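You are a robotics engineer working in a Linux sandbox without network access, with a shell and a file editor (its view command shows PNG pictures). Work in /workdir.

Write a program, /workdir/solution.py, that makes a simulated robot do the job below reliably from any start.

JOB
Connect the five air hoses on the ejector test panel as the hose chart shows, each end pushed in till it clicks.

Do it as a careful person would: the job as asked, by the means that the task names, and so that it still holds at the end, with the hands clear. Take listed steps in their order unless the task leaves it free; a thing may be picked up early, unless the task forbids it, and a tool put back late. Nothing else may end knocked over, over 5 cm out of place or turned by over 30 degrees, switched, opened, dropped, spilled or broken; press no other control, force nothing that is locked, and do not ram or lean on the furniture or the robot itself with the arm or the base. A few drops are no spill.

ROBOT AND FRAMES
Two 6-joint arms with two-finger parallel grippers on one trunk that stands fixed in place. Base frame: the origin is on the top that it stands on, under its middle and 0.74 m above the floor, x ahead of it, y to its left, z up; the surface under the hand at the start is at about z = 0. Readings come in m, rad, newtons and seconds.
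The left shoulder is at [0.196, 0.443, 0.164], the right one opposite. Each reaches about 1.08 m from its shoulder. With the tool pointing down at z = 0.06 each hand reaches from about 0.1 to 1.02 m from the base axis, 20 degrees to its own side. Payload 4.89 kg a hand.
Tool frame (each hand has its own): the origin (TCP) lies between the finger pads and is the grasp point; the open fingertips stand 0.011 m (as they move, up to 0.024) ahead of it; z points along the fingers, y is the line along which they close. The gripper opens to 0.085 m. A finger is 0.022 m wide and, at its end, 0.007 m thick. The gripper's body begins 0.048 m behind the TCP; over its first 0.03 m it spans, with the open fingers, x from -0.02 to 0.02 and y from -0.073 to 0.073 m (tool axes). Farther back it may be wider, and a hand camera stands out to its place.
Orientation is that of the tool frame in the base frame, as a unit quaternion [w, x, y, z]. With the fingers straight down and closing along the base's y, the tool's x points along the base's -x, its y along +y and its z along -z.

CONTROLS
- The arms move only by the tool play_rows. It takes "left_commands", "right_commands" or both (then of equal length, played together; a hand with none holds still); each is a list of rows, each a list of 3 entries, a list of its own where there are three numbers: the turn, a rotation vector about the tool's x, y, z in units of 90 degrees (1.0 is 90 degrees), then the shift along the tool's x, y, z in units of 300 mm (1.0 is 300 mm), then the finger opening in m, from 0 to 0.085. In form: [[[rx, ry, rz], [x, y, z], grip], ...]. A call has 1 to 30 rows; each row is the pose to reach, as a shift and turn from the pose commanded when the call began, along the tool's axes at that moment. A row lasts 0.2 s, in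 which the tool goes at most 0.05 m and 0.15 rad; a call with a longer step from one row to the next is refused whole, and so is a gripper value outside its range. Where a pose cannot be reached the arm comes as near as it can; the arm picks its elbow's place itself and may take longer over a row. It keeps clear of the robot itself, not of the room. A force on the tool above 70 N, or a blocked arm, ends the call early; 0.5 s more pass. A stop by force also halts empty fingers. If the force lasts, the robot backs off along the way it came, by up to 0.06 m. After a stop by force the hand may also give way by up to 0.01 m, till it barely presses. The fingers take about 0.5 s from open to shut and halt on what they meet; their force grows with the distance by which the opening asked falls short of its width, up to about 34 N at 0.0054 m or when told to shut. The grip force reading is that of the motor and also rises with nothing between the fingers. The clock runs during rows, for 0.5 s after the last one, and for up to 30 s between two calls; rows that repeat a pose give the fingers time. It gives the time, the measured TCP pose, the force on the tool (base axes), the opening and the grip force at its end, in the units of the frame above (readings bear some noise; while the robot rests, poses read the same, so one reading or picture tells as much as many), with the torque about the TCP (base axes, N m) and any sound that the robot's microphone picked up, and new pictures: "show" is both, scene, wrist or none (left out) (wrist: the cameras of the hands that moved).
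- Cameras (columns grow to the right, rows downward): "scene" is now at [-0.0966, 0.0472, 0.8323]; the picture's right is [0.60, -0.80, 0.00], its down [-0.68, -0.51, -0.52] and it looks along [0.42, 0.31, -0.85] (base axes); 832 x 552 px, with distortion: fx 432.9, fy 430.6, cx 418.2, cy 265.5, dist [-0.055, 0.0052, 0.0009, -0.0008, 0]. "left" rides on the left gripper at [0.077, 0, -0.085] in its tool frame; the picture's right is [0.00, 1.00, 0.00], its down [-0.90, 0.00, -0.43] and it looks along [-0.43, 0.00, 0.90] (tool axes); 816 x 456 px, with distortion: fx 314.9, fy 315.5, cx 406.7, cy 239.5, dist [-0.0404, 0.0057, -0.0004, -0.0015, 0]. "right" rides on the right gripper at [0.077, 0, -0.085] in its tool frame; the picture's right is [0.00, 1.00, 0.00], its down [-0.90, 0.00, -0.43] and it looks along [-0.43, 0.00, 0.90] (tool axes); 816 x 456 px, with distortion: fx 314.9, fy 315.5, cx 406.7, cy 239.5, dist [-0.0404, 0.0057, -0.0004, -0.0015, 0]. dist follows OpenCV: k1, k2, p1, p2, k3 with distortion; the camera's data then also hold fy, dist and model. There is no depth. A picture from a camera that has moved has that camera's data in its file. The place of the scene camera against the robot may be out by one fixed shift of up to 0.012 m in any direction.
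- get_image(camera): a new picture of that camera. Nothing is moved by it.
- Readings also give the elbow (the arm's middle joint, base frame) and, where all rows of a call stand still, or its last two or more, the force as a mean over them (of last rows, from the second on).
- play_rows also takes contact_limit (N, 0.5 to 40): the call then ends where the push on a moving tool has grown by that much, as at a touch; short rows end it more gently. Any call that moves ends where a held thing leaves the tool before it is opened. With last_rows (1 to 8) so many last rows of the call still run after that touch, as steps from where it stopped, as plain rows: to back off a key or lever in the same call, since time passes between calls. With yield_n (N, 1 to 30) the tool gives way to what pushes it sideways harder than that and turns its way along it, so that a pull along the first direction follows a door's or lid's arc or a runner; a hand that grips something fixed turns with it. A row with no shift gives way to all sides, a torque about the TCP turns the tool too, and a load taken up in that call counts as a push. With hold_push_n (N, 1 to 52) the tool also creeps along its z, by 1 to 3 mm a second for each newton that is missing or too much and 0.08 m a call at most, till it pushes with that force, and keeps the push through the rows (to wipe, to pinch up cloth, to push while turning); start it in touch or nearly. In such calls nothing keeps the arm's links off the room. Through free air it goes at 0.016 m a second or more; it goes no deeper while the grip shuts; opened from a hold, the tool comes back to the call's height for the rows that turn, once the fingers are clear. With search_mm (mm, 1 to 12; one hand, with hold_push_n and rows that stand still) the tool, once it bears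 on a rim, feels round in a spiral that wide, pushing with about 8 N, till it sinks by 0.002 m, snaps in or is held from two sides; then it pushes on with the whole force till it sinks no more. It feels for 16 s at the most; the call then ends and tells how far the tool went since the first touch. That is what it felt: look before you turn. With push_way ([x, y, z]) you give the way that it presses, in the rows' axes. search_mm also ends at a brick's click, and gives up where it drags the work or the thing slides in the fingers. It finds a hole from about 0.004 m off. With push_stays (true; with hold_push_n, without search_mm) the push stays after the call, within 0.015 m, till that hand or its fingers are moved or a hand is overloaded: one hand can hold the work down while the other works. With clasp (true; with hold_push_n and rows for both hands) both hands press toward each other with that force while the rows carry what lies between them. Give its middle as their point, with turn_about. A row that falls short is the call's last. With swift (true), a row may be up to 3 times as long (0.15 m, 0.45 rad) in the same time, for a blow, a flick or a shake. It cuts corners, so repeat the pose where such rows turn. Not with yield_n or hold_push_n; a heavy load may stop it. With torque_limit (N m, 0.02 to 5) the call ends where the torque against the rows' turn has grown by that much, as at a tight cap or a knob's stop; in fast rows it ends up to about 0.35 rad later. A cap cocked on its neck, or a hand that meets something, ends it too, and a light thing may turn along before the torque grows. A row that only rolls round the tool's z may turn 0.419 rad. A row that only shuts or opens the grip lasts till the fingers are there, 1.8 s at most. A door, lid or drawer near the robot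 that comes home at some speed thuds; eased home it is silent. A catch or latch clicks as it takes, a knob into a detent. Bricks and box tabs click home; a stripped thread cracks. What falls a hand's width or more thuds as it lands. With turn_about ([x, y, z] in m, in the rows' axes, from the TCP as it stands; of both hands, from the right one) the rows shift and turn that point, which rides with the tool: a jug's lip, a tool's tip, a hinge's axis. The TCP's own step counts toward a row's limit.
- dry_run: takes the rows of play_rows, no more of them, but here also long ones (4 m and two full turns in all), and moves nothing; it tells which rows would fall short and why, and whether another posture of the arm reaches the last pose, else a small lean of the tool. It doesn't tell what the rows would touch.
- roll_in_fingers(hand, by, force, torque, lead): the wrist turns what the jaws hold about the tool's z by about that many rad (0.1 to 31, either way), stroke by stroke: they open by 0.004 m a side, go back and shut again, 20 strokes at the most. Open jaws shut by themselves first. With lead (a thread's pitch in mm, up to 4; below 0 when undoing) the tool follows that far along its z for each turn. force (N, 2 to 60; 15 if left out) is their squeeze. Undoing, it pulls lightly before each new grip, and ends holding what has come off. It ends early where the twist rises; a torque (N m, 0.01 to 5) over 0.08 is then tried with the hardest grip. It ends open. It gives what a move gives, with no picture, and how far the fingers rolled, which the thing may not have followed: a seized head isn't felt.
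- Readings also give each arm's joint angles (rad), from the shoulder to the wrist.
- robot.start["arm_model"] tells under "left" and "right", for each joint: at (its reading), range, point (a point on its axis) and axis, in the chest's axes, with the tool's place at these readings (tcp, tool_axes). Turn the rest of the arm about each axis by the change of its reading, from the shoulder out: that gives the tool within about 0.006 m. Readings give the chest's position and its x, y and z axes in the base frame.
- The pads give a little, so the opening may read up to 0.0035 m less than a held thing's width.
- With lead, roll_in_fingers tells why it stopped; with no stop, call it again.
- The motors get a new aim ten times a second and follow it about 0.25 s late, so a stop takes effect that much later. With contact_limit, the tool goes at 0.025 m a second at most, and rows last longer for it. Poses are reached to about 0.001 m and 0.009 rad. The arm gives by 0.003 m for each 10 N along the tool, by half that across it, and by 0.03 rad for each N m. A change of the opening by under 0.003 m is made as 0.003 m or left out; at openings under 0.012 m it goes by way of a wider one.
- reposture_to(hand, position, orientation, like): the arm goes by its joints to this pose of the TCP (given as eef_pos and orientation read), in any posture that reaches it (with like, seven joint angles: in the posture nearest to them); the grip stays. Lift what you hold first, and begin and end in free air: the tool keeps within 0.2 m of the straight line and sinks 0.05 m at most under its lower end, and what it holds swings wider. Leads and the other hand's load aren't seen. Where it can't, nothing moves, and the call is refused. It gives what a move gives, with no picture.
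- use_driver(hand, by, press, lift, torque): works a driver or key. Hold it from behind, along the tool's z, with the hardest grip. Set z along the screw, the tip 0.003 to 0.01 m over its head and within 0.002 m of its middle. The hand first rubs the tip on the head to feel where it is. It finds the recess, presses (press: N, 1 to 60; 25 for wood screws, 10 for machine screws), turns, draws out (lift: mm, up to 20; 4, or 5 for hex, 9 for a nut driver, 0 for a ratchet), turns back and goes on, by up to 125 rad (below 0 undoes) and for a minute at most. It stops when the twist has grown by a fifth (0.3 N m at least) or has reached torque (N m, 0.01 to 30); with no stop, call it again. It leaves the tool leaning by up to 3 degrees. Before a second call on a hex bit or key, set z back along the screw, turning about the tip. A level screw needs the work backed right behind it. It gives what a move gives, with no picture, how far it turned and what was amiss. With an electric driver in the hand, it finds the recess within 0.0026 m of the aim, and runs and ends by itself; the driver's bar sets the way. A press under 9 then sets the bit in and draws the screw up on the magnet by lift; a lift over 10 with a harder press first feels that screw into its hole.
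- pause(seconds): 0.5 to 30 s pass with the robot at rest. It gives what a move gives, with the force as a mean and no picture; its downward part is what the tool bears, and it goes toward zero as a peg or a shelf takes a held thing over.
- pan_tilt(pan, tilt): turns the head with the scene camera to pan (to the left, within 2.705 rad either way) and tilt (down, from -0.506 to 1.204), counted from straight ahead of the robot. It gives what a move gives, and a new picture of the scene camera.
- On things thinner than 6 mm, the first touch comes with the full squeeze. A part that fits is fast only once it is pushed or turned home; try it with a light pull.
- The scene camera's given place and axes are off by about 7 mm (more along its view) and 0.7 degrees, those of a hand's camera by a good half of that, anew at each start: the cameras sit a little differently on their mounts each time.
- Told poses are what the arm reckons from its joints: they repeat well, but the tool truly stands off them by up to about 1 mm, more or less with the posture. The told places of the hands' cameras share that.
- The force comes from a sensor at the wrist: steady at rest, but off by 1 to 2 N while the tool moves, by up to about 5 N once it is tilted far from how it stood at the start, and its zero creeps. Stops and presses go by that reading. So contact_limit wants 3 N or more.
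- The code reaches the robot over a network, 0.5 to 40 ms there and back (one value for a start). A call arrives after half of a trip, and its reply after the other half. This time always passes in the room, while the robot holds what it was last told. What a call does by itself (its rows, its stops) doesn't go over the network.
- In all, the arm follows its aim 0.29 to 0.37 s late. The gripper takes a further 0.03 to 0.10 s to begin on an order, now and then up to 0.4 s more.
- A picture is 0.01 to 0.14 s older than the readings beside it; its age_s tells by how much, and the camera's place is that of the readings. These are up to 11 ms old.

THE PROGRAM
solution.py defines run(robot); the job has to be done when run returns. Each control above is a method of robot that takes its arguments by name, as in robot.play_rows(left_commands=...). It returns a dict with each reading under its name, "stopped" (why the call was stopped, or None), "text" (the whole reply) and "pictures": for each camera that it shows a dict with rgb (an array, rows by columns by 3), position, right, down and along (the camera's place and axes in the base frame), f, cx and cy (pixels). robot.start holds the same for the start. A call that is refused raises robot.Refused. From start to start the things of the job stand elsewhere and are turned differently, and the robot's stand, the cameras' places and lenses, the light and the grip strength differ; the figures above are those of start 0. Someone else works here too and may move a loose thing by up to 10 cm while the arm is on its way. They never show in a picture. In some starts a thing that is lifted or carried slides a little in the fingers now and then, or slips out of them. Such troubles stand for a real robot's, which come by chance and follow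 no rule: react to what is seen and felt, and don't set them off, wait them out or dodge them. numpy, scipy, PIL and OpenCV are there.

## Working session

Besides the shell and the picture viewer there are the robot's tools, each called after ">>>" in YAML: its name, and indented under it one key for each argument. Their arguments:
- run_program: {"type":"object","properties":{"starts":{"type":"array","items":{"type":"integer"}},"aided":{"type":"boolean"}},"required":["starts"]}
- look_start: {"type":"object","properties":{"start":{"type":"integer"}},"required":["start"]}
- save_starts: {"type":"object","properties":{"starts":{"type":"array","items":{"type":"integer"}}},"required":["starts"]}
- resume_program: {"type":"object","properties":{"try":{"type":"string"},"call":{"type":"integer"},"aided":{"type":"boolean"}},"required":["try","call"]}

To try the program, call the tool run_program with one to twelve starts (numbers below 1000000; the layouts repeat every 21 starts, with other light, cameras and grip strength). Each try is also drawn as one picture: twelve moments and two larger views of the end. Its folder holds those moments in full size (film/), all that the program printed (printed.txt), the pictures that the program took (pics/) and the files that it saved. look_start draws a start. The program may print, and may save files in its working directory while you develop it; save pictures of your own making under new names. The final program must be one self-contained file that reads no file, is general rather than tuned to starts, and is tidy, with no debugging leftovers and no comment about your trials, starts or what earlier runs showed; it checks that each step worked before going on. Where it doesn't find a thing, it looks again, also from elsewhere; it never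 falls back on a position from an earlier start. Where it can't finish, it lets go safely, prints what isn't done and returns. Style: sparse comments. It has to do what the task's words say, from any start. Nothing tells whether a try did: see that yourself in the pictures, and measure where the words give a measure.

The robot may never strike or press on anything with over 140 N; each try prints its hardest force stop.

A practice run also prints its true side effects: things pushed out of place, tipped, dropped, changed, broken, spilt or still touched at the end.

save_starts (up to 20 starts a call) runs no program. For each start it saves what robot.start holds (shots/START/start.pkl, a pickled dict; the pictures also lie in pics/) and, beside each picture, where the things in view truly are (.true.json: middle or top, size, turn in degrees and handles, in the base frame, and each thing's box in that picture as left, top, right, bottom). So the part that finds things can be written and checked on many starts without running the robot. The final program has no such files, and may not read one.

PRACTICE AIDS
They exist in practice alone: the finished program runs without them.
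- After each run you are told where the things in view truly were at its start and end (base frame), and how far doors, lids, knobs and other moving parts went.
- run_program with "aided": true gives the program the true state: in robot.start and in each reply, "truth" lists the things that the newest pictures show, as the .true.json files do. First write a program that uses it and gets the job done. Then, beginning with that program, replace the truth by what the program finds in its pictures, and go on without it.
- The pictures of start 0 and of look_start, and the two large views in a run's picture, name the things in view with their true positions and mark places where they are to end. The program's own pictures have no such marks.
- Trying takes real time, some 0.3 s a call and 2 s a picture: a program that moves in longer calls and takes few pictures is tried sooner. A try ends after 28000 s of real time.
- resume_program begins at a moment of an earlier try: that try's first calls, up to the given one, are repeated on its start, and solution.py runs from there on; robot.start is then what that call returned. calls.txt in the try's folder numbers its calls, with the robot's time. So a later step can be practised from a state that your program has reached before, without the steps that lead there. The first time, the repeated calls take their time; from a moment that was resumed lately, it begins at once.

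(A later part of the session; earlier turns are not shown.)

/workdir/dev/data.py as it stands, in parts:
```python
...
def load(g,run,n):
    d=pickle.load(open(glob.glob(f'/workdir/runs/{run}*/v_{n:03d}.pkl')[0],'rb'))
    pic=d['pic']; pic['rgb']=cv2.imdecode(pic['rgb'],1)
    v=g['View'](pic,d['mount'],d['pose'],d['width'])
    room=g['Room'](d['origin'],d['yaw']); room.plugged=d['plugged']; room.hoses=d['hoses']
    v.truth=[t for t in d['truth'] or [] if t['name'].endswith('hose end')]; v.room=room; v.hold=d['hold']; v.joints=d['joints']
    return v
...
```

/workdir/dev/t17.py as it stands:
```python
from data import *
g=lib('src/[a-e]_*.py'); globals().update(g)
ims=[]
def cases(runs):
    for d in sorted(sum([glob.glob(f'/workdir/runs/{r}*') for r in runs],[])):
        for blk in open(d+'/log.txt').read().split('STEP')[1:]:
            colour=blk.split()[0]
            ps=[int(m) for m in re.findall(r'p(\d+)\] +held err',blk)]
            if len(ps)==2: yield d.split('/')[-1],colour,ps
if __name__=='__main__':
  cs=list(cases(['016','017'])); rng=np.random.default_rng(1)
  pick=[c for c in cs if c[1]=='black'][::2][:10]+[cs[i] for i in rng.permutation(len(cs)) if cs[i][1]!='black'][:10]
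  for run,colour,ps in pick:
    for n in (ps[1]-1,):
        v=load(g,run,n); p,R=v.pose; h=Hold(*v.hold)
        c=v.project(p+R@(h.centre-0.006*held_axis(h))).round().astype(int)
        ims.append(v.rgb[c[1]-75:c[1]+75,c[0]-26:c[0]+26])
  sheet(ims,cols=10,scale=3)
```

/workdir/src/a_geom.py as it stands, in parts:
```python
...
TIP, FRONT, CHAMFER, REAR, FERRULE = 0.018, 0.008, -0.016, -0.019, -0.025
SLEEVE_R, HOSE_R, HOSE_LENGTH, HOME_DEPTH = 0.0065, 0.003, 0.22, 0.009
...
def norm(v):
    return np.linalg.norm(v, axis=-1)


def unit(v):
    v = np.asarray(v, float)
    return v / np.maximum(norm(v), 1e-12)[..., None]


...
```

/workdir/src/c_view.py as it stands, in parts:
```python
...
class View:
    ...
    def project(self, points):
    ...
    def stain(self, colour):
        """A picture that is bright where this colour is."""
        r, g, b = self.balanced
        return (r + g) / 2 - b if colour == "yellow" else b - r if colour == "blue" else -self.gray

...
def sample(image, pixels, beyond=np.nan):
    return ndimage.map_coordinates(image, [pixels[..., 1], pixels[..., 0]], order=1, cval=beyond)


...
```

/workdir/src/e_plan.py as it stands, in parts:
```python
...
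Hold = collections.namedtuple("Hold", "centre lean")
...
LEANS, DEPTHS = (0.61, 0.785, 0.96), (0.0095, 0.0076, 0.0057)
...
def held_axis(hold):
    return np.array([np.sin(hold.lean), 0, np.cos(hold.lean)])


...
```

View /workdir/dev/m1.png

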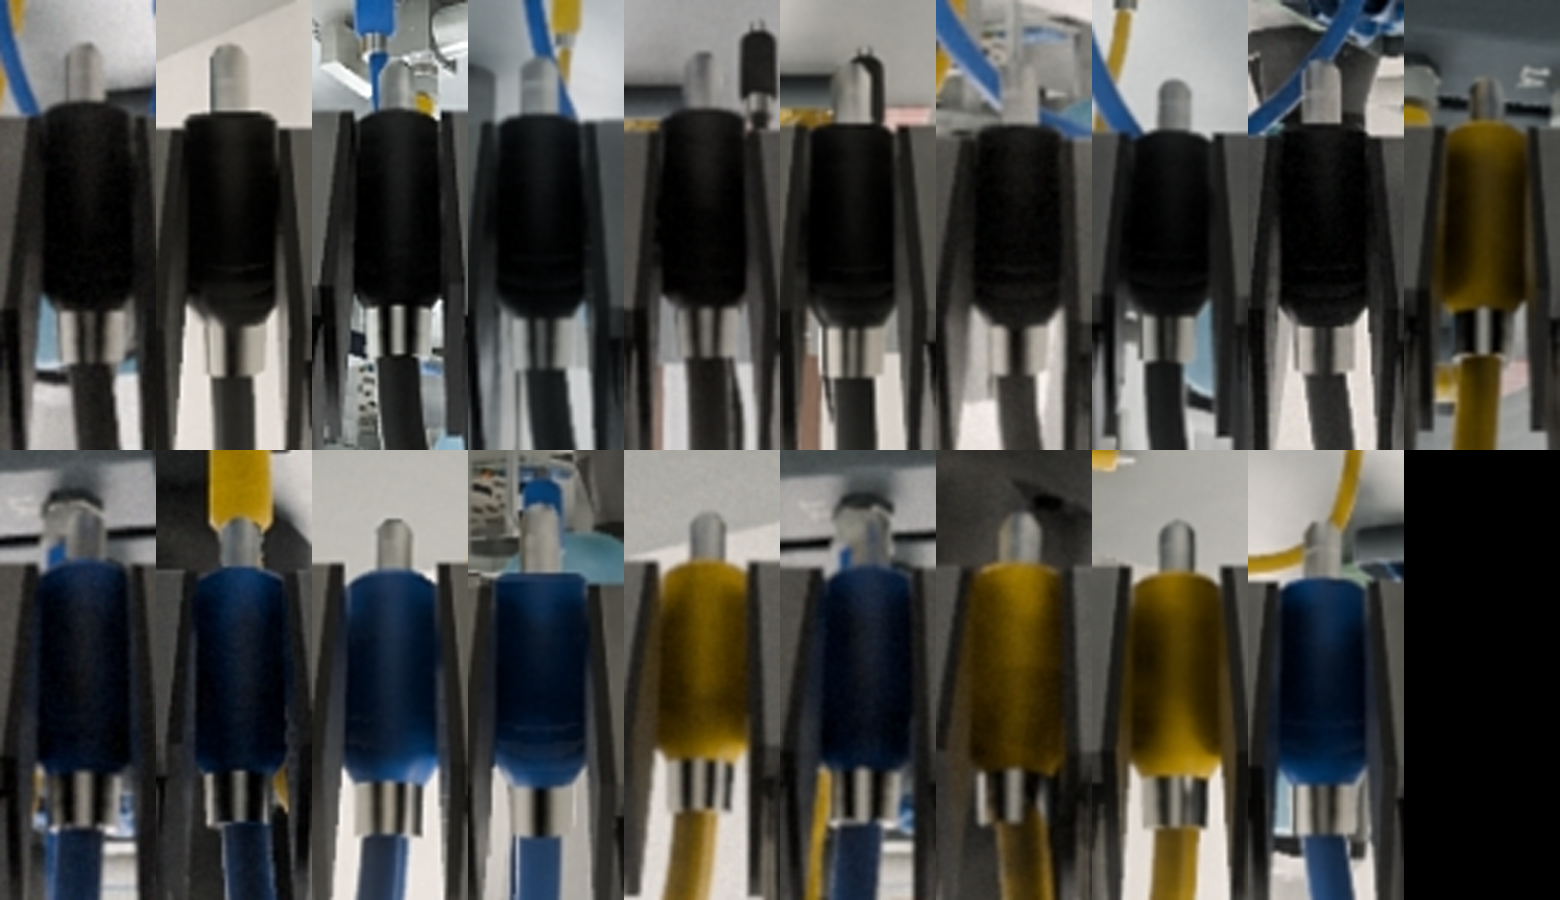

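```bash
cd /workdir/dev && cat > t18.py <<'EOF'
from t17 import *
np.set_printoptions(precision=2,suppress=True,linewidth=200)
def edges(view, hold):
    p, R = view.pose
    axis = held_axis(hold); side = np.cross([0, 1.0, 0], axis)
    white = cv2.GaussianBlur(view.rgb.min(2).astype(np.float32), (0, 0), 0.8)
    shifts = np.arange(-0.008, 0.00801, 0.0001)
    marks, steps = [], []
    for s, r, half, sign in ((FRONT - 0.0003, SLEEVE_R - 0.0003, 0.0015, 1), (REAR, 0.0043, 0.0035, -1), (FERRULE, 0.0041, 0.0025, 1)):
        mark = hold.centre + s * axis + r * side
        pts = mark + shifts[:, None, None] * axis + np.outer(np.linspace(-half, half, 9), [0, 1, 0])
        prof = np.sqrt(sample(white, view.project(p + pts @ R.T), 0.0) + 5).mean(1)
        marks.append(mark); steps.append(np.maximum(sign * np.gradient(prof), 0))
    total = np.prod([ndimage.maximum_filter1d(s, 15) for s in steps], 0)
    k = int(np.flatnonzero(total > 0.98 * total.max()).mean())
    out = []
    for s in steps:
        w = s * (np.abs(np.arange(len(s)) - k) < 13); w = np.maximum(w - 0.6 * w.max(), 0)
        out.append(w @ shifts / w.sum())
    eye = R.T @ (view.eye - p)
    normals = np.array([np.cross([0, 1.0, 0], unit(m + o * axis - eye)) for m, o in zip(marks, out)])
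    A = np.c_[normals @ axis, normals @ side]; b = (normals @ axis) * out
    return np.array(out), np.linalg.lstsq(A[[0,2]], b[[0,2]], rcond=None)[0], np.linalg.lstsq(A[[0,1]], b[[0,1]], rcond=None)[0], total.max() ** (1 / 3)
rows=[]
for run,colour,ps in cases(['016','017']):
    for n in (ps[1]-1,ps[1]):
        v=load(g,run,n); p,R=v.pose; h=Hold(*v.hold); axis=held_axis(h); side=np.cross([0,1.,0],axis)
        out,x,x2,q=edges(v,h)
        c=p+R@h.centre; t=[t for t in v.truth if t['name'].startswith(colour) and norm(t['centre']-c)<0.015]
        if not t: continue
        d=R.T@(t[0]['centre']-c)
        rows.append([h.lean,'ybk'.index(colour[0] if colour!='black' else 'k'),*1000*out,*1000*x,*1000*x2,q,1000*d@axis,1000*d@side,t[0].get('tilt',0),int(run[2])*100+int(run[9:]),n])
rows=np.array(rows); np.save('/tmp/rows.npy',rows)
ok=(rows[:,12]<3)&(np.hypot(rows[:,10],rows[:,11])<2)
for lean in LEANS:
    m=ok&(abs(rows[:,0]-lean)<0.05); print(lean,m.sum(),'mean',rows[m,2:12].mean(0),'\n     std',rows[m,2:12].std(0))
for c in range(3):
    m=ok&(abs(rows[:,0]-0.61)<0.05)&(rows[:,1]==c); print('col',c,m.sum(),'mean',rows[m,2:12].mean(0),'\n     std',rows[m,2:12].std(0))
print(rows[~ok]); print(rows[:,9].min())
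EOF
python t18.py
```

```text
0.61 135 mean [-0.12  0.51 -0.27 -0.34  0.51  1.12 -2.93  0.35 -0.68  0.15] 
     std [0.57 0.62 0.72 0.94 1.72 0.84 1.64 0.06 0.59 0.65]
0.785 20 mean [ 0.58  1.06  0.43  0.43  0.57  1.13 -2.33  0.37 -0.39  0.19] 
     std [0.88 0.88 0.81 0.81 0.86 0.9  1.52 0.05 0.67 0.57]
0.96 17 mean [ 0.09  0.6  -0.07  0.05  0.63  0.27 -2.51  0.35 -0.63  0.06] 
     std [0.44 0.41 0.41 0.41 1.02 0.42 1.2  0.05 0.6  0.69]
col 0 62 mean [-0.17  0.75 -0.25 -0.3   0.29  1.63 -4.25  0.36 -0.7   0.12] 
     std [0.55 0.57 0.55 0.58 0.81 0.69 1.11 0.05 0.58 0.57]
col 1 54 mean [-0.08  0.39 -0.24 -0.29  0.51  0.83 -2.14  0.33 -0.62  0.11] 
     std [0.61 0.62 0.92 1.3  2.52 0.69 0.94 0.06 0.64 0.76]
col 2 19 mean [-0.09  0.11 -0.44 -0.64  1.27  0.29 -0.89  0.34 -0.77  0.4 ] 
     std [0.46 0.47 0.45 0.45 0.42 0.54 0.89 0.05 0.43 0.53]
[[  0.61   0.    -1.12   0.09  -0.96  -0.88  -0.57   1.1   -5.3    0.34  -0.79  -0.44   3.   600.    31.  ]
 [  0.61   0.    -0.95   0.08  -0.77  -0.69  -0.61   0.94  -4.49   0.35  -0.59   0.02   3.   600.    32.  ]
 [  0.61   2.     1.82   1.73   1.41   1.15   1.49   1.64   0.4    0.42   0.61   0.47   3.   602.   115.  ]
 [  0.78   0.     0.64   1.71   0.85   0.83  -0.83   1.86  -5.27   0.37  -0.35   0.74   4.   603.    15.  ]
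 [  0.78   0.     0.59   1.59   0.85   0.83  -1.01   1.71  -4.86   0.38  -0.65   0.57   4.   603.    16.  ]
 [  0.62   1.    -0.06   0.45  -0.41  -0.59   1.27   0.93  -2.41   0.24  -0.46   0.35   3.   704.    64.  ]
 [  0.62   1.    -0.02   0.61  -0.5   -0.75   1.77   1.2   -2.95   0.23  -0.64   1.21   3.   704.    65.  ]
 [  0.96   0.    -0.8    0.23  -0.29  -0.69  -2.04  -0.51  -5.13   0.41  -0.65   1.22   6.   705.    42.  ]
 [  0.96   0.    -1.14  -0.04  -0.58  -1.02  -2.22  -0.84  -5.47   0.41  -1.55   1.35   6.   705.    43.  ]
 [  0.78   1.    -0.09   0.45  -0.27  -0.25   0.68   0.51  -2.58   0.38  -1.11   0.91   4.   705.    65.  ]
 [  0.78   1.    -0.23   0.19  -0.45  -0.43   0.85   0.24  -2.04   0.36  -1.12   0.89   6.   705.    66.  ]
 [  0.79   2.    -0.86  -0.35  -0.64  -0.67  -0.84  -0.3   -2.45   0.48  -1.1   -0.76   3.   705.   127.  ]
 [  0.79   2.    -0.87  -0.4   -0.66  -0.68  -0.81  -0.36  -2.26   0.47  -0.9   -0.26   3.   705.   128.  ]
 [  0.61   0.    -0.39   0.07  -0.69  -0.85   1.08   0.48  -2.07   0.29  -1.36   1.86   1.   706.    51.  ]
 [  0.61   0.    -0.49  -0.05  -0.78  -0.93   1.05   0.34  -2.     0.29  -1.5    1.5    1.   706.    52.  ]
 [  0.61   0.     0.05   0.9   -0.4   -0.67   1.64   1.81  -4.03   0.39  -0.28   1.33   3.   707.    15.  ]
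 [  0.61   0.     0.     0.77  -0.58  -0.94   2.15   1.59  -3.61   0.41  -1.08   1.68   3.   707.    16.  ]
 [  0.61   0.     2.13   2.63   1.71   1.42   1.51   3.19  -2.23   0.3    0.91   2.7    2.   707.    24.  ]
 [  0.61   0.     2.05   2.4    1.54   1.19   1.81   2.79  -1.56   0.3    0.92   3.57   2.   707.    25.  ]
 [  0.79   0.     5.65   5.77   4.84   4.74   3.11   5.82  -0.56   0.28   3.86   3.84   3.   707.    43.  ]
 [  0.79   0.     5.82   5.87   4.88   4.76   3.6    5.89  -0.24   0.28   4.75   3.92   3.   707.    44.  ]
 [  0.78   0.     0.31   1.22   0.46   0.47  -0.6    1.51  -4.42   0.37   0.31   0.62   4.   709.    15.  ]
 [  0.78   0.     0.29   1.25   0.45   0.46  -0.64   1.54  -4.65   0.36   0.41   0.85   6.   709.    16.  ]
 [  0.96   2.    -0.09   0.42   0.24   0.03  -1.29   0.14  -2.45   0.42  -0.71  -0.61   4.   709.   129.  ]]
0.15528151392936707
```

```bash
cd /workdir/dev && cat > t19.py <<'EOF'
from t17 import *
np.set_printoptions(precision=2,suppress=True,linewidth=200)
import pickle
def edges(view, hold, colour, k_sat, blur):
    p, R = view.pose
    axis = held_axis(hold); side = np.cross([0, 1.0, 0], axis)
    metal = np.sqrt(view.gray + 5) if colour=='black' else np.sqrt(view.rgb.min(2) + 5.0) * blur - k_sat * view.stain(colour) / np.sqrt(view.gray + 20)
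    metal = cv2.GaussianBlur(metal, (0, 0), 0.6)
    shifts = np.arange(-0.008, 0.00801, 0.0001)
    marks, steps = [], []
    for s, r, half, sign in ((FRONT - 0.0003, SLEEVE_R - 0.0003, 0.0015, 1), (REAR, 0.0043, 0.0035, -1), (FERRULE, 0.0041, 0.0025, 1)):
        mark = hold.centre + s * axis + r * side
        pts = mark + shifts[:, None, None] * axis + np.outer(np.linspace(-half, half, 9), [0, 1, 0])
        prof = sample(metal, view.project(p + pts @ R.T), 0.0).mean(1)
        marks.append(mark); steps.append(np.maximum(sign * np.gradient(prof), 0))
    total = np.prod([ndimage.maximum_filter1d(s, 15) for s in steps], 0)
    k = int(np.flatnonzero(total > 0.98 * total.max()).mean())
    out = []
    for s in steps:
        w = s * (np.abs(np.arange(len(s)) - k) < 13); w = np.maximum(w - 0.6 * w.max(), 0)
        out.append(w @ shifts / w.sum())
    eye = R.T @ (view.eye - p)
    normals = np.array([np.cross([0, 1.0, 0], unit(m + o * axis - eye)) for m, o in zip(marks, out)])
    A = np.c_[normals @ axis, normals @ side]; b = (normals @ axis) * out
    return np.array(out), np.linalg.lstsq(A[[0,2]], b[[0,2]], rcond=None)[0], total.max() ** (1 / 3)
data=[]
for run,colour,ps in cases(['016','017']):
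    for n in (ps[1]-1,ps[1]):
        v=load(g,run,n); p,R=v.pose; h=Hold(*v.hold); axis=held_axis(h); side=np.cross([0,1.,0],axis)
        c=p+R@h.centre; t=[t for t in v.truth if t['name'].startswith(colour) and norm(t['centre']-c)<0.015]
        if not t: continue
        d=R.T@(t[0]['centre']-c)
        res=[]
        for ks,bl in ((0,1),(0.5,1),(1,1),(1,0)):
            out,x,q=edges(v,h,colour,ks,bl); res.append([*1000*x,1000*(out[1]-out[2]),q])
        data.append(([('yellow','blue','black').index(colour),1000*d@axis,1000*d@side,t[0].get('tilt',0)],res))
T=np.array([d[0] for d in data]); X=np.array([d[1] for d in data])
for k in range(4):
    for c in range(3):
        m=(T[:,0]==c)&(T[:,3]<4); e=X[m,k,:2]-T[m,1:3]
        print(k,c,m.sum(),'err mean',e.mean(0),'std',e.std(0),'max',np.abs(e-e.mean(0)).max(0),'raw side std',X[m,k,1].std().round(2),'rear',X[m,k,2].mean().round(2),X[m,k,2].std().round(2),'q',X[m,k,3].min().round(2))
EOF
python t19.py; grep -h "left_gripper_force\|GRIP\|grip" /workdir/runs/01[012]_start*/printed.txt | head -24 | cut -c1-100
```

```text
0 0 80 err mean [0.43 0.1 ] std [0.45 0.83] max [1.01 2.15] raw side std 1.03 rear 0.89 0.19 q 0.28
0 1 72 err mean [0.46 0.52] std [1.11 2.24] max [ 4.9  10.14] raw side std 2.26 rear 0.52 0.63 q 0.17
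0 2 35 err mean [0.5 0.8] std [0.52 0.64] max [1.1  1.41] raw side std 0.75 rear 0.46 0.17 q 0.23
1 0 80 err mean [0.42 0.35] std [0.45 0.79] max [1.04 2.12] raw side std 0.94 rear 0.7 0.16 q 0.41
1 1 72 err mean [0.47 0.52] std [1.1  2.22] max [4.88 9.97] raw side std 2.24 rear 0.45 0.61 q 0.26
1 2 35 err mean [0.5 0.8] std [0.52 0.64] max [1.1  1.41] raw side std 0.75 rear 0.46 0.17 q 0.23
2 0 80 err mean [0.42 0.47] std [0.45 0.81] max [1.03 2.29] raw side std 0.93 rear 0.57 0.15 q 0.54
2 1 72 err mean [0.56 0.32] std [1.13 2.38] max [4.78 9.64] raw side std 2.35 rear 0.36 0.63 q 0.34
2 2 35 err mean [0.5 0.8] std [0.52 0.64] max [1.1  1.41] raw side std 0.75 rear 0.46 0.17 q 0.23
3 0 80 err mean [0.63 0.33] std [0.57 1.07] max [1.17 2.97] raw side std 1.1 rear 0.18 0.21 q 0.3
3 1 72 err mean [0.56 0.33] std [0.63 1.55] max [3.4 7.2] raw side std 1.42 rear 0.23 0.34 q 0.15
3 2 35 err mean [0.5 0.8] std [0.52 0.64] max [1.1  1.41] raw side std 0.75 rear 0.46 0.17 q 0.23
GRIP 27.5 0.0
GRIP 31.6 0.0
GRIP 25.6 0.0
GRIP 25.1 0.0
GRIP 31.4 0.0
GRIP 28.7 0.0
GRIP 24.4 0.0
GRIP 26.2 0.0
GRIP 28.5 0.0
GRIP 33.5 0.0
GRIP 30.5 0.0
GRIP 24.4 0.0
GRIP 21.4 0.0
GRIP 31.0 0.0
GRIP 30.6 0.0
GRIP 27.2 0.0
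GRIP 29.4 0.0
GRIP 26.5 0.0
GRIP 34.3 0.0
GRIP 28.1 0.0
GRIP 24.2 0.0
```

```bash
cd /workdir && ls && ls src dev && wc -l src/*.py && cat dev/build.sh && cat dev/hooks.py
```

```text
__pycache__
dev
pics
runs
shots
solution.py
src
start0
dev:
base.py
build.sh
cam.py
data.py
held.py
held2.py
hooks.py
kin.py
m1.png
m2.png
m3.png
m_chart.png
m_l.png
m_r.png
m_w12.png
m_w4.png
mont.py
resume.py
show.py
sum.sh
survey.py
t1.py
t10.py
t11.py
t12.py
t13.py
t14.py
t15.py
t16.py
t17.py
t18.py
t19.py
t2.py
t3.py
t4.py
t5.py
t6.py
t7.py
t8.py
t9.py
v.py

src:
a_geom.py
b_arm.py
c_view.py
d_find.py
e_plan.py
f_job.py
  308 src/a_geom.py
   97 src/b_arm.py
  162 src/c_view.py
  244 src/d_find.py
  246 src/e_plan.py
  430 src/f_job.py
 1487 total
#!/bin/bash
cd /workdir
if [ "$1" = final ]; then cat src/[a-z]_*.py | grep -v '#dev$' > solution.py
else cat src/[a-z]_*.py dev/hooks.py > solution.py; fi
python -m pyflakes solution.py 2>/dev/null || python -m py_compile solution.py
wc -l solution.py


# ---- dev hooks
import pickle, time
np.set_printoptions(precision=4, suppress=True, linewidth=200)
DEV = {'n': 0, 'truth': [], 'calls': 0, 't': 0.0}
def fmt(x):
    if isinstance(x, (float, np.floating)): return f'{x:.4f}'
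    if isinstance(x, (list, tuple)): return '(' + ', '.join(fmt(v) for v in x) + ')'
    return str(x)
def log(*a):
    with open('log.txt', 'a') as f: print(f"[{DEV['calls']} {DEV['t']:.0f}s p{DEV['n']}]", *[fmt(x) for x in a], file=f)
_listen = Arm.listen
def listen(self, reply):
    DEV['calls'] += 1; DEV['t'] = reply['time_s']
    _listen(self, reply)
    keys = ('time_s', 'left_', 'right_', 'chest', 'head', 'left joints', 'right joints')
    odd = [l for l in reply['text'].split('\n') if l.strip() and not l.startswith(keys)]
    if odd or reply['stopped']: log('      !!', reply['stopped'], odd, self.pose[0])
Arm.listen = listen
def look(self):
    r = self.robot.get_image(camera='left')
    DEV['n'] += 1; DEV['calls'] += 1
    pic = dict(r['pictures']['left'])
    DEV['truth'] = [t for t in r.get('truth') or [] if t['name'].endswith('hose end')] + DEV['truth'][:0]
    DEV.setdefault('recent', []).append(DEV['truth'])
    small = dict(pic); small['rgb'] = cv2.imencode('.png', pic['rgb'])[1]
    pickle.dump(dict(pic=small, pose=self.pose, width=self.width, truth=r.get('truth'), mount=self.mount, origin=self.room.origin, yaw=self.room.yaw,
                     limit=self.room.swing_limit, plugged=dict(self.room.plugged), hoses=dict(self.room.hoses), joints=self.joints, hold=tuple(DEV['job'].hold or ())), open(f"v_{DEV['n']:03d}.pkl", 'wb'))
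    return View(pic, self.mount, self.pose, self.width)
Arm.look = look
_init = Job.__init__
def init(self, robot):
    _init(self, robot); DEV['job'] = self
Job.__init__ = init
def truths(colour, n=3):
    return [t for ts in DEV.get('recent', [])[::-1][:n] for t in ts if t['name'].startswith(colour)]
def versus(end):
    ts = [t for t in truths(end.colour) if norm(np.array(t['centre']) - end.centre) < 0.03]
    if not ts: return 'no truth'
    t = ts[0]
    return f"err {np.round(1000 * (end.centre - t['centre']), 1)} yaw {np.degrees(azimuth(end.axis)):.0f}/{t.get('yaw')} tilt {np.degrees(np.arccos(-end.axis[2])):.1f}/{t.get('tilt')}"
def true_flop(job, colour, way):
    c = job.held(colour).centre
    out = []
    for t in truths(colour, 1):
        d = np.array(t['centre']) - c
        if 0.03 < norm(d) < 0.26: out.append(f"true flop {np.degrees(wrap(azimuth(d) - way - np.pi)):.0f} reach {norm(d[:2]):.3f} dz {d[2]:.3f}")
    return out
```

```bash
cd /workdir && cat src/a_geom.py src/b_arm.py
```

```text
"""Connects the five air hoses of the ejector test panel, with the left arm and its camera."""
import collections
import copy
import functools
import itertools

import cv2
import numpy as np
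from scipy import ndimage
from scipy.optimize import least_squares
from scipy.sparse import coo_matrix
from scipy.sparse.csgraph import dijkstra
from scipy.spatial import cKDTree
from scipy.spatial.transform import Rotation

UP = np.array([0.0, 0.0, 1.0])

# The panel's frame lies on the table under port P, x toward the chart.
PORTS = {
    "P": (0.0, 0.0, 0.060), "AIR": (0.023, 0.085, 0.0645),
    "1A": (-0.05, 0.024, 0.060), "LEFT OUT": (-0.025, 0.135, 0.054),
    "2A": (-0.05, -0.024, 0.060), "RIGHT OUT": (-0.025, -0.135, 0.054),
    "1B": (-0.1, 0.024, 0.060), "LEFT BACK": (-0.095, 0.135, 0.054),
    "2B": (-0.1, -0.024, 0.060), "RIGHT BACK": (-0.095, -0.135, 0.054),
}

# Places along a hose end, from its middle toward its tip.
TIP, FRONT, CHAMFER, REAR, FERRULE = 0.018, 0.008, -0.016, -0.019, -0.025
SLEEVE_R, HOSE_R, HOSE_LENGTH, HOME_DEPTH = 0.0065, 0.003, 0.22, 0.009


def dot(a, b):
    return (a * b).sum(-1)


def norm(v):
    return np.linalg.norm(v, axis=-1)


def unit(v):
    v = np.asarray(v, float)
    return v / np.maximum(norm(v), 1e-12)[..., None]


def across(v, axis):
    return unit(v - axis * dot(v, axis)[..., None])


def heading(angle):
    return np.stack([np.cos(angle), np.sin(angle), np.zeros_like(angle)], -1)


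def azimuth(v):
    return np.arctan2(v[..., 1], v[..., 0])


def wrap(angle):
    return (angle + np.pi) % (2 * np.pi) - np.pi


def rotation(vector):
    return Rotation.from_rotvec(vector).as_matrix()


def turn_between(R0, R1):
    return Rotation.from_matrix(R0.T @ R1).as_rotvec()


def axes(x, z):
    return np.stack([x, np.cross(z, x), z], -1)


def line(start, end, step=0.02, turn=0.1):
    """Poses from start (left out) to end."""
    (p0, R0), (p1, R1) = start, end
    d = turn_between(R0, R1)
    n = max(1, int(np.ceil(max(norm(p1 - p0) / step, norm(d) / turn))))
    return [(p0 + (p1 - p0) * k / n, R0 @ rotation(d * k / n)) for k in range(1, n + 1)]


def to_segment(points, a, b):
    d = b - a
    t = np.clip(dot(points - a, d) / np.maximum(dot(d, d), 1e-12), 0, 1)
    return norm(points - a - d * t[..., None])


# ---------------------------------------------------------------- the left arm

BASE = np.array([0.06, 0.42, 0.164])
UPPER_ARM, FOREARM, WRIST_SIDE, WRIST, HAND = 0.425, 0.392, 0.134, 0.1, 0.2421
JOINT_LOW = np.array([-2.2, -0.85, 0.3, -1.05, 0.35, -3.0])
JOINT_HIGH = np.array([1.25, 1.7, 2.8, 4.65, 2.8, 3.0])
CAMERA_AT = np.array([0.077, 0.0, -0.085])
CAMERA_LEAN = 0.445
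FINGERTIP, FINGER_HALF = 0.024, 0.011


def links(q):
    q = np.asarray(q, float)
    out, side = heading(-q[..., 0]), heading(-q[..., 0] - np.pi / 2)

    def lean(a):
        return out * np.sin(a)[..., None] + UP * np.cos(a)[..., None]

    elbow = BASE + UPPER_ARM * lean(q[..., 1])
    wrist1 = elbow + FOREARM * lean(q[..., 1] + q[..., 2])
    pitch = q[..., 1] + q[..., 2] - q[..., 3]
    u = lean(pitch + np.pi / 2)
    z = side * np.cos(q[..., 4:5]) - lean(pitch) * np.sin(q[..., 4:5])
    x = np.cross(z, u) * np.sin(q[..., 5:6]) - u * np.cos(q[..., 5:6])
    wrist2 = wrist1 + WRIST_SIDE * side
    return {"side": side, "u": u, "elbow": elbow, "wrist1": wrist1, "wrist2": wrist2,
            "p": wrist2 + WRIST * u + HAND * z, "R": axes(x, z)}


def forward(q):
    parts = links(q)
    return parts["p"], parts["R"]


def inverse(p, R):
    """Joint angles for poses; NaN where a pose is out of reach."""
    x, z = R[..., 0], R[..., 2]
    w = p - HAND * z - BASE
    reach = norm(w[..., :2])
    with np.errstate(invalid="ignore", divide="ignore"):
        yaw = azimuth(w) + np.arcsin(WRIST_SIDE / reach)
        out, side = heading(yaw), heading(yaw - np.pi / 2)
        pitch = np.arctan2(-dot(z, out), -z[..., 2])
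        u = out * np.cos(pitch)[..., None] - UP * np.sin(pitch)[..., None]
        v = w - WRIST * u
        bend = np.arccos((dot(v, out) ** 2 + v[..., 2] ** 2 - UPPER_ARM ** 2 - FOREARM ** 2)
                         / (2 * UPPER_ARM * FOREARM))
        lift = np.arctan2(dot(v, out), v[..., 2]) - np.arctan2(
            FOREARM * np.sin(bend), UPPER_ARM + FOREARM * np.cos(bend))
        q = np.stack([-yaw, lift, bend, wrap(lift + bend - pitch - 1.8) + 1.8,
                      np.arccos(np.clip(dot(z, side), -1, 1)),
                      np.arctan2(dot(x, np.cross(z, u)), -dot(x, u))], -1)
        good = ((q > JOINT_LOW) & (q < JOINT_HIGH)).all(-1) & (reach > 0.175)
    return np.where(good[..., None], q, np.nan)


def hand_balls(opening):
    """Balls (x, y, z, radius) that cover the hand; the first twelve are the pads."""
    h = opening / 2
    tip = FINGERTIP - 0.013 * (max(opening - 0.02, 0) / 0.065) ** 2
    balls = [(x, s * (h + 0.0035), tip - z, 0.0037)
             for z in (0.003, 0.017, 0.033) for s in (-1, 1) for x in (-0.008, 0.008)]
    for s in (-1, 1):
        balls += [(0, s * (h + 0.01), tip - 0.028, 0.01), (0, s * (h + 0.014), tip - 0.046, 0.015),
                  (0, s * (h / 2 + 0.034), -0.04, 0.016), (0, s * 0.052, -0.06, 0.017),
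                  (0, s * 0.05, -0.08, 0.016), (0, s * 0.014, -0.045, 0.021), (0, s * 0.02, -0.075, 0.026)]
    balls += [(0, 0, z, 0.041) for z in (-0.11, -0.14, -0.17)]
    balls += [(0.083, 0, -0.096, 0.021), (0.058, 0, -0.115, 0.014),
              (-0.05, 0, -0.1, 0.021), (-0.05, 0, -0.117, 0.021)]
    return np.array(balls)


def body_balls(parts, opening):
    """Centres and radii of balls over the hand, then the wrist (nine), then the rest of the arm."""
    side, u, z, elbow = parts["side"], parts["u"], parts["R"][..., 2], parts["elbow"]
    rods = [(parts["p"] - 0.2 * z, parts["p"] - 0.262 * z, 0.046, 3),
            (parts["wrist2"] - 0.025 * u, parts["wrist2"] + 0.06 * u, 0.046, 3),
            (parts["wrist1"] - 0.02 * side, parts["wrist1"] + 0.09 * side, 0.046, 3),
            (parts["wrist1"], elbow, 0.046, 7), (elbow, elbow + 0.15 * side, 0.066, 3)]
    hand = hand_balls(opening)
    arm = np.stack([a + (b - a) * t for a, b, _, n in rods for t in np.linspace(0, 1, n)], -2)
    return (np.concatenate([parts["p"][..., None, :] + hand[:, :3] @ parts["R"].swapaxes(-1, -2), arm], -2),
            np.r_[hand[:, 3], [r for _, _, r, n in rods for _ in range(n)]])


def to_upper_arm(points, parts):
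    """Distance from the base, the shoulder and the upper arm."""
    side, elbow = parts["side"][..., None, :], parts["elbow"][..., None, :]
    return np.minimum(np.minimum(to_segment(points, BASE + 0.138 * side, elbow + 0.138 * side) - 0.052,
                                 to_segment(points, BASE, BASE + 0.15 * side) - 0.065),
                      to_segment(points, BASE * [1, 1, 0], BASE + 0.02 * UP) - 0.075)


# ---------------------------------------------------------------- the room

# Boxes in the panel's frame: x from, x to, y from, y to, top.
PANEL_BOXES = [
    (-0.156, 0.053, -0.179, 0.179, 0.008), (-0.135, 0.02, -0.048, 0.048, 0.047),
    (-0.138, -0.01, 0.12, 0.15, 0.041), (-0.138, -0.01, -0.15, -0.12, 0.041),
    (-0.14, -0.125, 0.113, 0.157, 0.041), (-0.14, -0.125, -0.157, -0.113, 0.041),
    (0.003, 0.043, 0.065, 0.105, 0.052), (0.04, 0.075, 0.075, 0.095, 0.04),
]
TRAY_BOX = (-0.3, 0.08, -0.9, -0.495, 0.07)
LEFT_WALL, BACK_WALL = 0.396, 0.38
CHART_FOOT, CHART_HALF, CHART_TOP, CHART_LEAN = 0.172, 0.23, 0.268, 0.6


class Room:
    def __init__(self, origin, yaw=0.0):
        self.origin, self.yaw = np.asarray(origin, float), yaw
        self.R = rotation(UP * yaw)
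        self.plugged = {}
        self.hoses = {}
        self.swing_limit = JOINT_LOW[0]

    def with_hose(self, points):
        """The same room, in which the shoulder may not swing into a hose that will lie along points."""
        first_joint = np.arange(JOINT_LOW[0], JOINT_HIGH[0], 0.02)
        gap = to_segment(points, BASE, BASE + 0.158 * heading(-first_joint[:, None] - np.pi / 2)).min(1)
        room = copy.copy(self)
        room.swing_limit = first_joint[gap < 0.045].max(initial=self.swing_limit)
        return room

    def place(self, local):
        return self.origin + np.asarray(local) @ self.R.T

    def local(self, points):
        return (points - self.origin) @ self.R

    def port(self, name):
        return self.place(PORTS[name])

    def to_panel(self, points, plugs=True):
        v = self.local(points)
        x, y, z = v[..., 0], v[..., 1], v[..., 2]
        best = np.full(x.shape, 1.0)
        for x0, x1, y0, y1, top in PANEL_BOXES + [TRAY_BOX]:
            dx, dy = np.maximum(x0 - x, x - x1), np.maximum(y0 - y, y - y1)
            best = np.minimum(best, outside(dx, dy, z - top))
        for name, (px, py, top) in PORTS.items():
            r = np.hypot(x - px, y - py)
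            best = np.minimum(best, outside(r - 0.0085, z - top))
            if plugs and name in self.plugged:
                best = np.minimum(best, outside(r - SLEEVE_R, z - top - 0.034))
        return best

    def to_walls(self, points):
        v = self.local(points)
        x, y, z = v[..., 0], v[..., 1], v[..., 2]
        face = (CHART_FOOT - x) * np.cos(CHART_LEAN) + z * np.sin(CHART_LEAN)
        chart = np.maximum(outside(face, np.abs(y) - CHART_HALF), z - CHART_TOP)
        mast = outside(np.hypot(points[..., 0] + 0.02, points[..., 1]) - 0.11, points[..., 2] - 0.95)
        return np.minimum.reduce([chart, mast, LEFT_WALL - y, BACK_WALL - x])

    def clearance(self, q, opening):
        """Room to spare, beyond each part's margin, for each row of joint angles."""
        q = np.asarray(q, float)
        result = np.full(q.shape[:-1], -1.0)
        valid = ~np.isnan(q).any(-1) & (q[..., 0] >= self.swing_limit)
        if not valid.any():
            return result
        parts = links(q[valid])
        centres, radii = body_balls(parts, opening)
        n = len(hand_balls(opening))
        margin = np.r_[np.full(12, 0.001), np.full(n - 12, 0.003), np.full(len(radii) - n, 0.01)]
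        table = centres[..., 2] - self.origin[2] - radii
        table[:, :12] = np.where(table[:, :12] > 0.0008, 0.05, table[:, :12])
        spare = np.minimum(np.minimum(self.to_panel(centres), self.to_walls(centres) - 0.003) - radii, table)
        own = to_upper_arm(centres[:, :n + 9], parts) - radii[:n + 9]
        fore = to_segment(centres[:, :n], parts["elbow"][:, None], parts["wrist1"][:, None]) - 0.045 - radii[:n]
        result[valid] = np.minimum.reduce([(spare - margin).min(1), own.min(1) - 0.022, fore.min(1) - 0.012])
        return result

    def to_hoses(self, points, hoses=None):
        cloud = np.concatenate([np.full((1, 3), 9.0), *(self.hoses.values() if hoses is None else hoses)])
        return np.minimum(cKDTree(cloud).query(points, distance_upper_bound=0.1)[0], 0.1) - HOSE_R

    def brushing(self, q, opening, hoses=None, shoulder=True):
        """How far the arm would come into the margin around the hoses."""
        parts = links(np.nan_to_num(q))
        centres, radii = body_balls(parts, opening)
        depth = (radii[:-10] + 0.004 - self.to_hoses(centres[..., :-10, :], hoses)).max(-1)
        return np.maximum(depth, self.shouldering(np.nan_to_num(q)[..., 0], hoses) if shoulder else 0)

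    def shouldering(self, first_joint, hoses=None):
        return np.maximum(0.038 - 0.5 * self.to_hoses(BASE + 0.15 * heading(-first_joint - np.pi / 2), hoses), 0)

    def route(self, start, goal, opening, floor=0.0):
        """A free path in joint space, with the TCP above floor; None if there is none."""
        slack = min(0.0, *self.clearance(np.array([start, goal]), opening)) - 1e-4
        low = min(floor, forward(start)[0][2], forward(goal)[0][2]) - 0.01

        def free(a, b):
            q = np.linspace(a, b, int(np.abs(b - a).max() / 0.04) + 2)
            return (forward(q)[0][:, 2].min() >= low and self.clearance(q, opening).min() >= slack
                    and self.brushing(q, opening, shoulder=False).max() <= touch)

        touch = self.brushing(np.array([start, goal]), opening, shoulder=False).max() + 0.002
        if free(start, goal):
            return [start, goal]
        random = np.random.default_rng(0)
        for spread in np.linspace(0.1, 0.9, 300):
            vias = [start + (goal - start) * t + random.normal(0, spread, 6) * [0.6, 0.6, 0.6, 1, 0.6, 0.6]
                    for t in ([0.5] if random.random() < 0.5 else [0.2, 0.8])]
            path = [start] + [np.clip(v, JOINT_LOW, JOINT_HIGH) for v in vias] + [goal]
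            if all(free(a, b) for a, b in zip(path, path[1:])):
                return path
        return None


def outside(*gaps):
    """Signed distance from a body, given the signed gaps to its perpendicular faces."""
    return np.sqrt(sum(np.maximum(g, 0) ** 2 for g in gaps)) + np.minimum(np.maximum.reduce(gaps), 0)


def camera_pose(eye, target, away, above=0.0):
    """The tool pose whose camera looks from eye at target, with the fingers toward away."""
    along = unit(np.asarray(target, float) - eye)
    down = across(np.asarray(away, float), along)
    c, s = np.cos(CAMERA_LEAN - above), np.sin(CAMERA_LEAN - above)
    R = axes(-along * s - down * c, along * c - down * s)
    return eye - R @ CAMERA_AT, R


# ---------------------------------------------------------------- moving

class Arm:
    def __init__(self, robot, room):
        self.robot, self.room = robot, room
        self.reply = robot.start
        self.aim = self.pose
        self.grip = min(self.width, 0.085)
        self.mount = np.zeros(6)
        self.sounds, self.trail = [], []

    @property
    def pose(self):
        w, x, y, z = self.reply["left_orientation"]
        return np.array(self.reply["left_eef_pos"]), Rotation.from_quat([x, y, z, w]).as_matrix()

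    @property
    def joints(self):
        return np.delete(self.reply["left_joint angles"], 2)

    @property
    def width(self):
        return self.reply["left_grip_width"]

    @property
    def force(self):
        return np.array(self.reply.get("left_mean force", self.reply["left_contact_force"]))

    def listen(self, reply):
        self.reply = reply
        self.sounds += [text for text in reply["text"].split("\n") if text.startswith("heard")]

    def play(self, poses, grip=None, hold=0, loaded=False, **options):
        """Runs through poses; False if the arm was stopped or fell short."""
        if grip is not None:
            self.grip = grip
        poses = list(poses) or [self.aim]
        poses += poses[-1:] * hold
        for first in range(0, len(poses), 30):
            part = poses[first:first + 30]
            p0, R0 = self.aim
            rows = [[(turn_between(R0, R) / (np.pi / 2)).tolist(), (R0.T @ (p - p0) / 0.3).tolist(), self.grip]
                    for p, R in part]
            self.listen(self.robot.play_rows(left_commands=rows, **options))
            self.aim = part[-1]
            p, R = self.pose
            astray = norm(p - self.aim[0]) > 0.004 or norm(turn_between(R, self.aim[1])) > 0.025
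            if self.reply["stopped"] or (astray and not loaded):
                self.aim = self.pose
                self.trail += part[:np.argmin([norm(at - p) + 0.1 * norm(turn_between(turned, R)) for at, turned in part])]
                return False
            self.trail += part
        return True

    def follow(self, poses, **options):
        """Like play, for poses that may lie far apart, and in short calls."""
        path = [pose for a, b in zip([self.aim] + poses, poses) for pose in line(a, b, 0.03, 0.13)]
        return all(self.play(path[first:first + 8], **options) for first in range(0, len(path), 8))

    def move(self, p, R=None, step=0.03, turn=0.1, **options):
        return self.play(line(self.aim, (p, self.aim[1] if R is None else R), step, turn), **options)

    def settle(self, p, R):
        """Takes out what is left between the aim and the reached pose."""
        for _ in range(2):
            at, turned = self.pose
            if norm(at - p) < 0.0005 and norm(turn_between(turned, R)) < 0.007:
                break
            self.aim = self.pose
            self.move(p, R, hold=2)

    def travel(self, p, R, floor=0.0, speed=1.0, grip=None, hold=1):
        """Goes to a pose by a free path."""
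        goal = inverse(p, R)
        for _ in range(3):
            opening = max(self.width, self.grip if grip is None else grip) if self.grip else self.width
            path = None if np.isnan(goal).any() else self.room.route(self.joints, goal, opening, floor)
            if path is None:
                return False
            q = np.concatenate([np.linspace(a, b, 200) for a, b in zip(path, path[1:])])
            at, turned = forward(q)
            cost = np.maximum.reduce([
                norm(np.diff(at, axis=0)) / 0.042, np.abs(np.diff(q, axis=0)).max(1) / 0.14,
                Rotation.from_matrix(turned[:-1].swapaxes(1, 2) @ turned[1:]).magnitude() / 0.125]) / speed
            total = np.r_[0, np.cumsum(cost)]
            picks = np.searchsorted(total, np.linspace(0, total[-1], int(total[-1]) + 2)[1:-1])
            if self.play([(at[i], turned[i]) for i in picks] + [(p, R)], grip=grip, hold=hold):
                return True
        return False

    def wait(self, seconds):
        self.listen(self.robot.pause(seconds=seconds))

    def look(self):
        return View(self.robot.get_image(camera="left")["pictures"]["left"], self.mount, self.pose, self.width)
```

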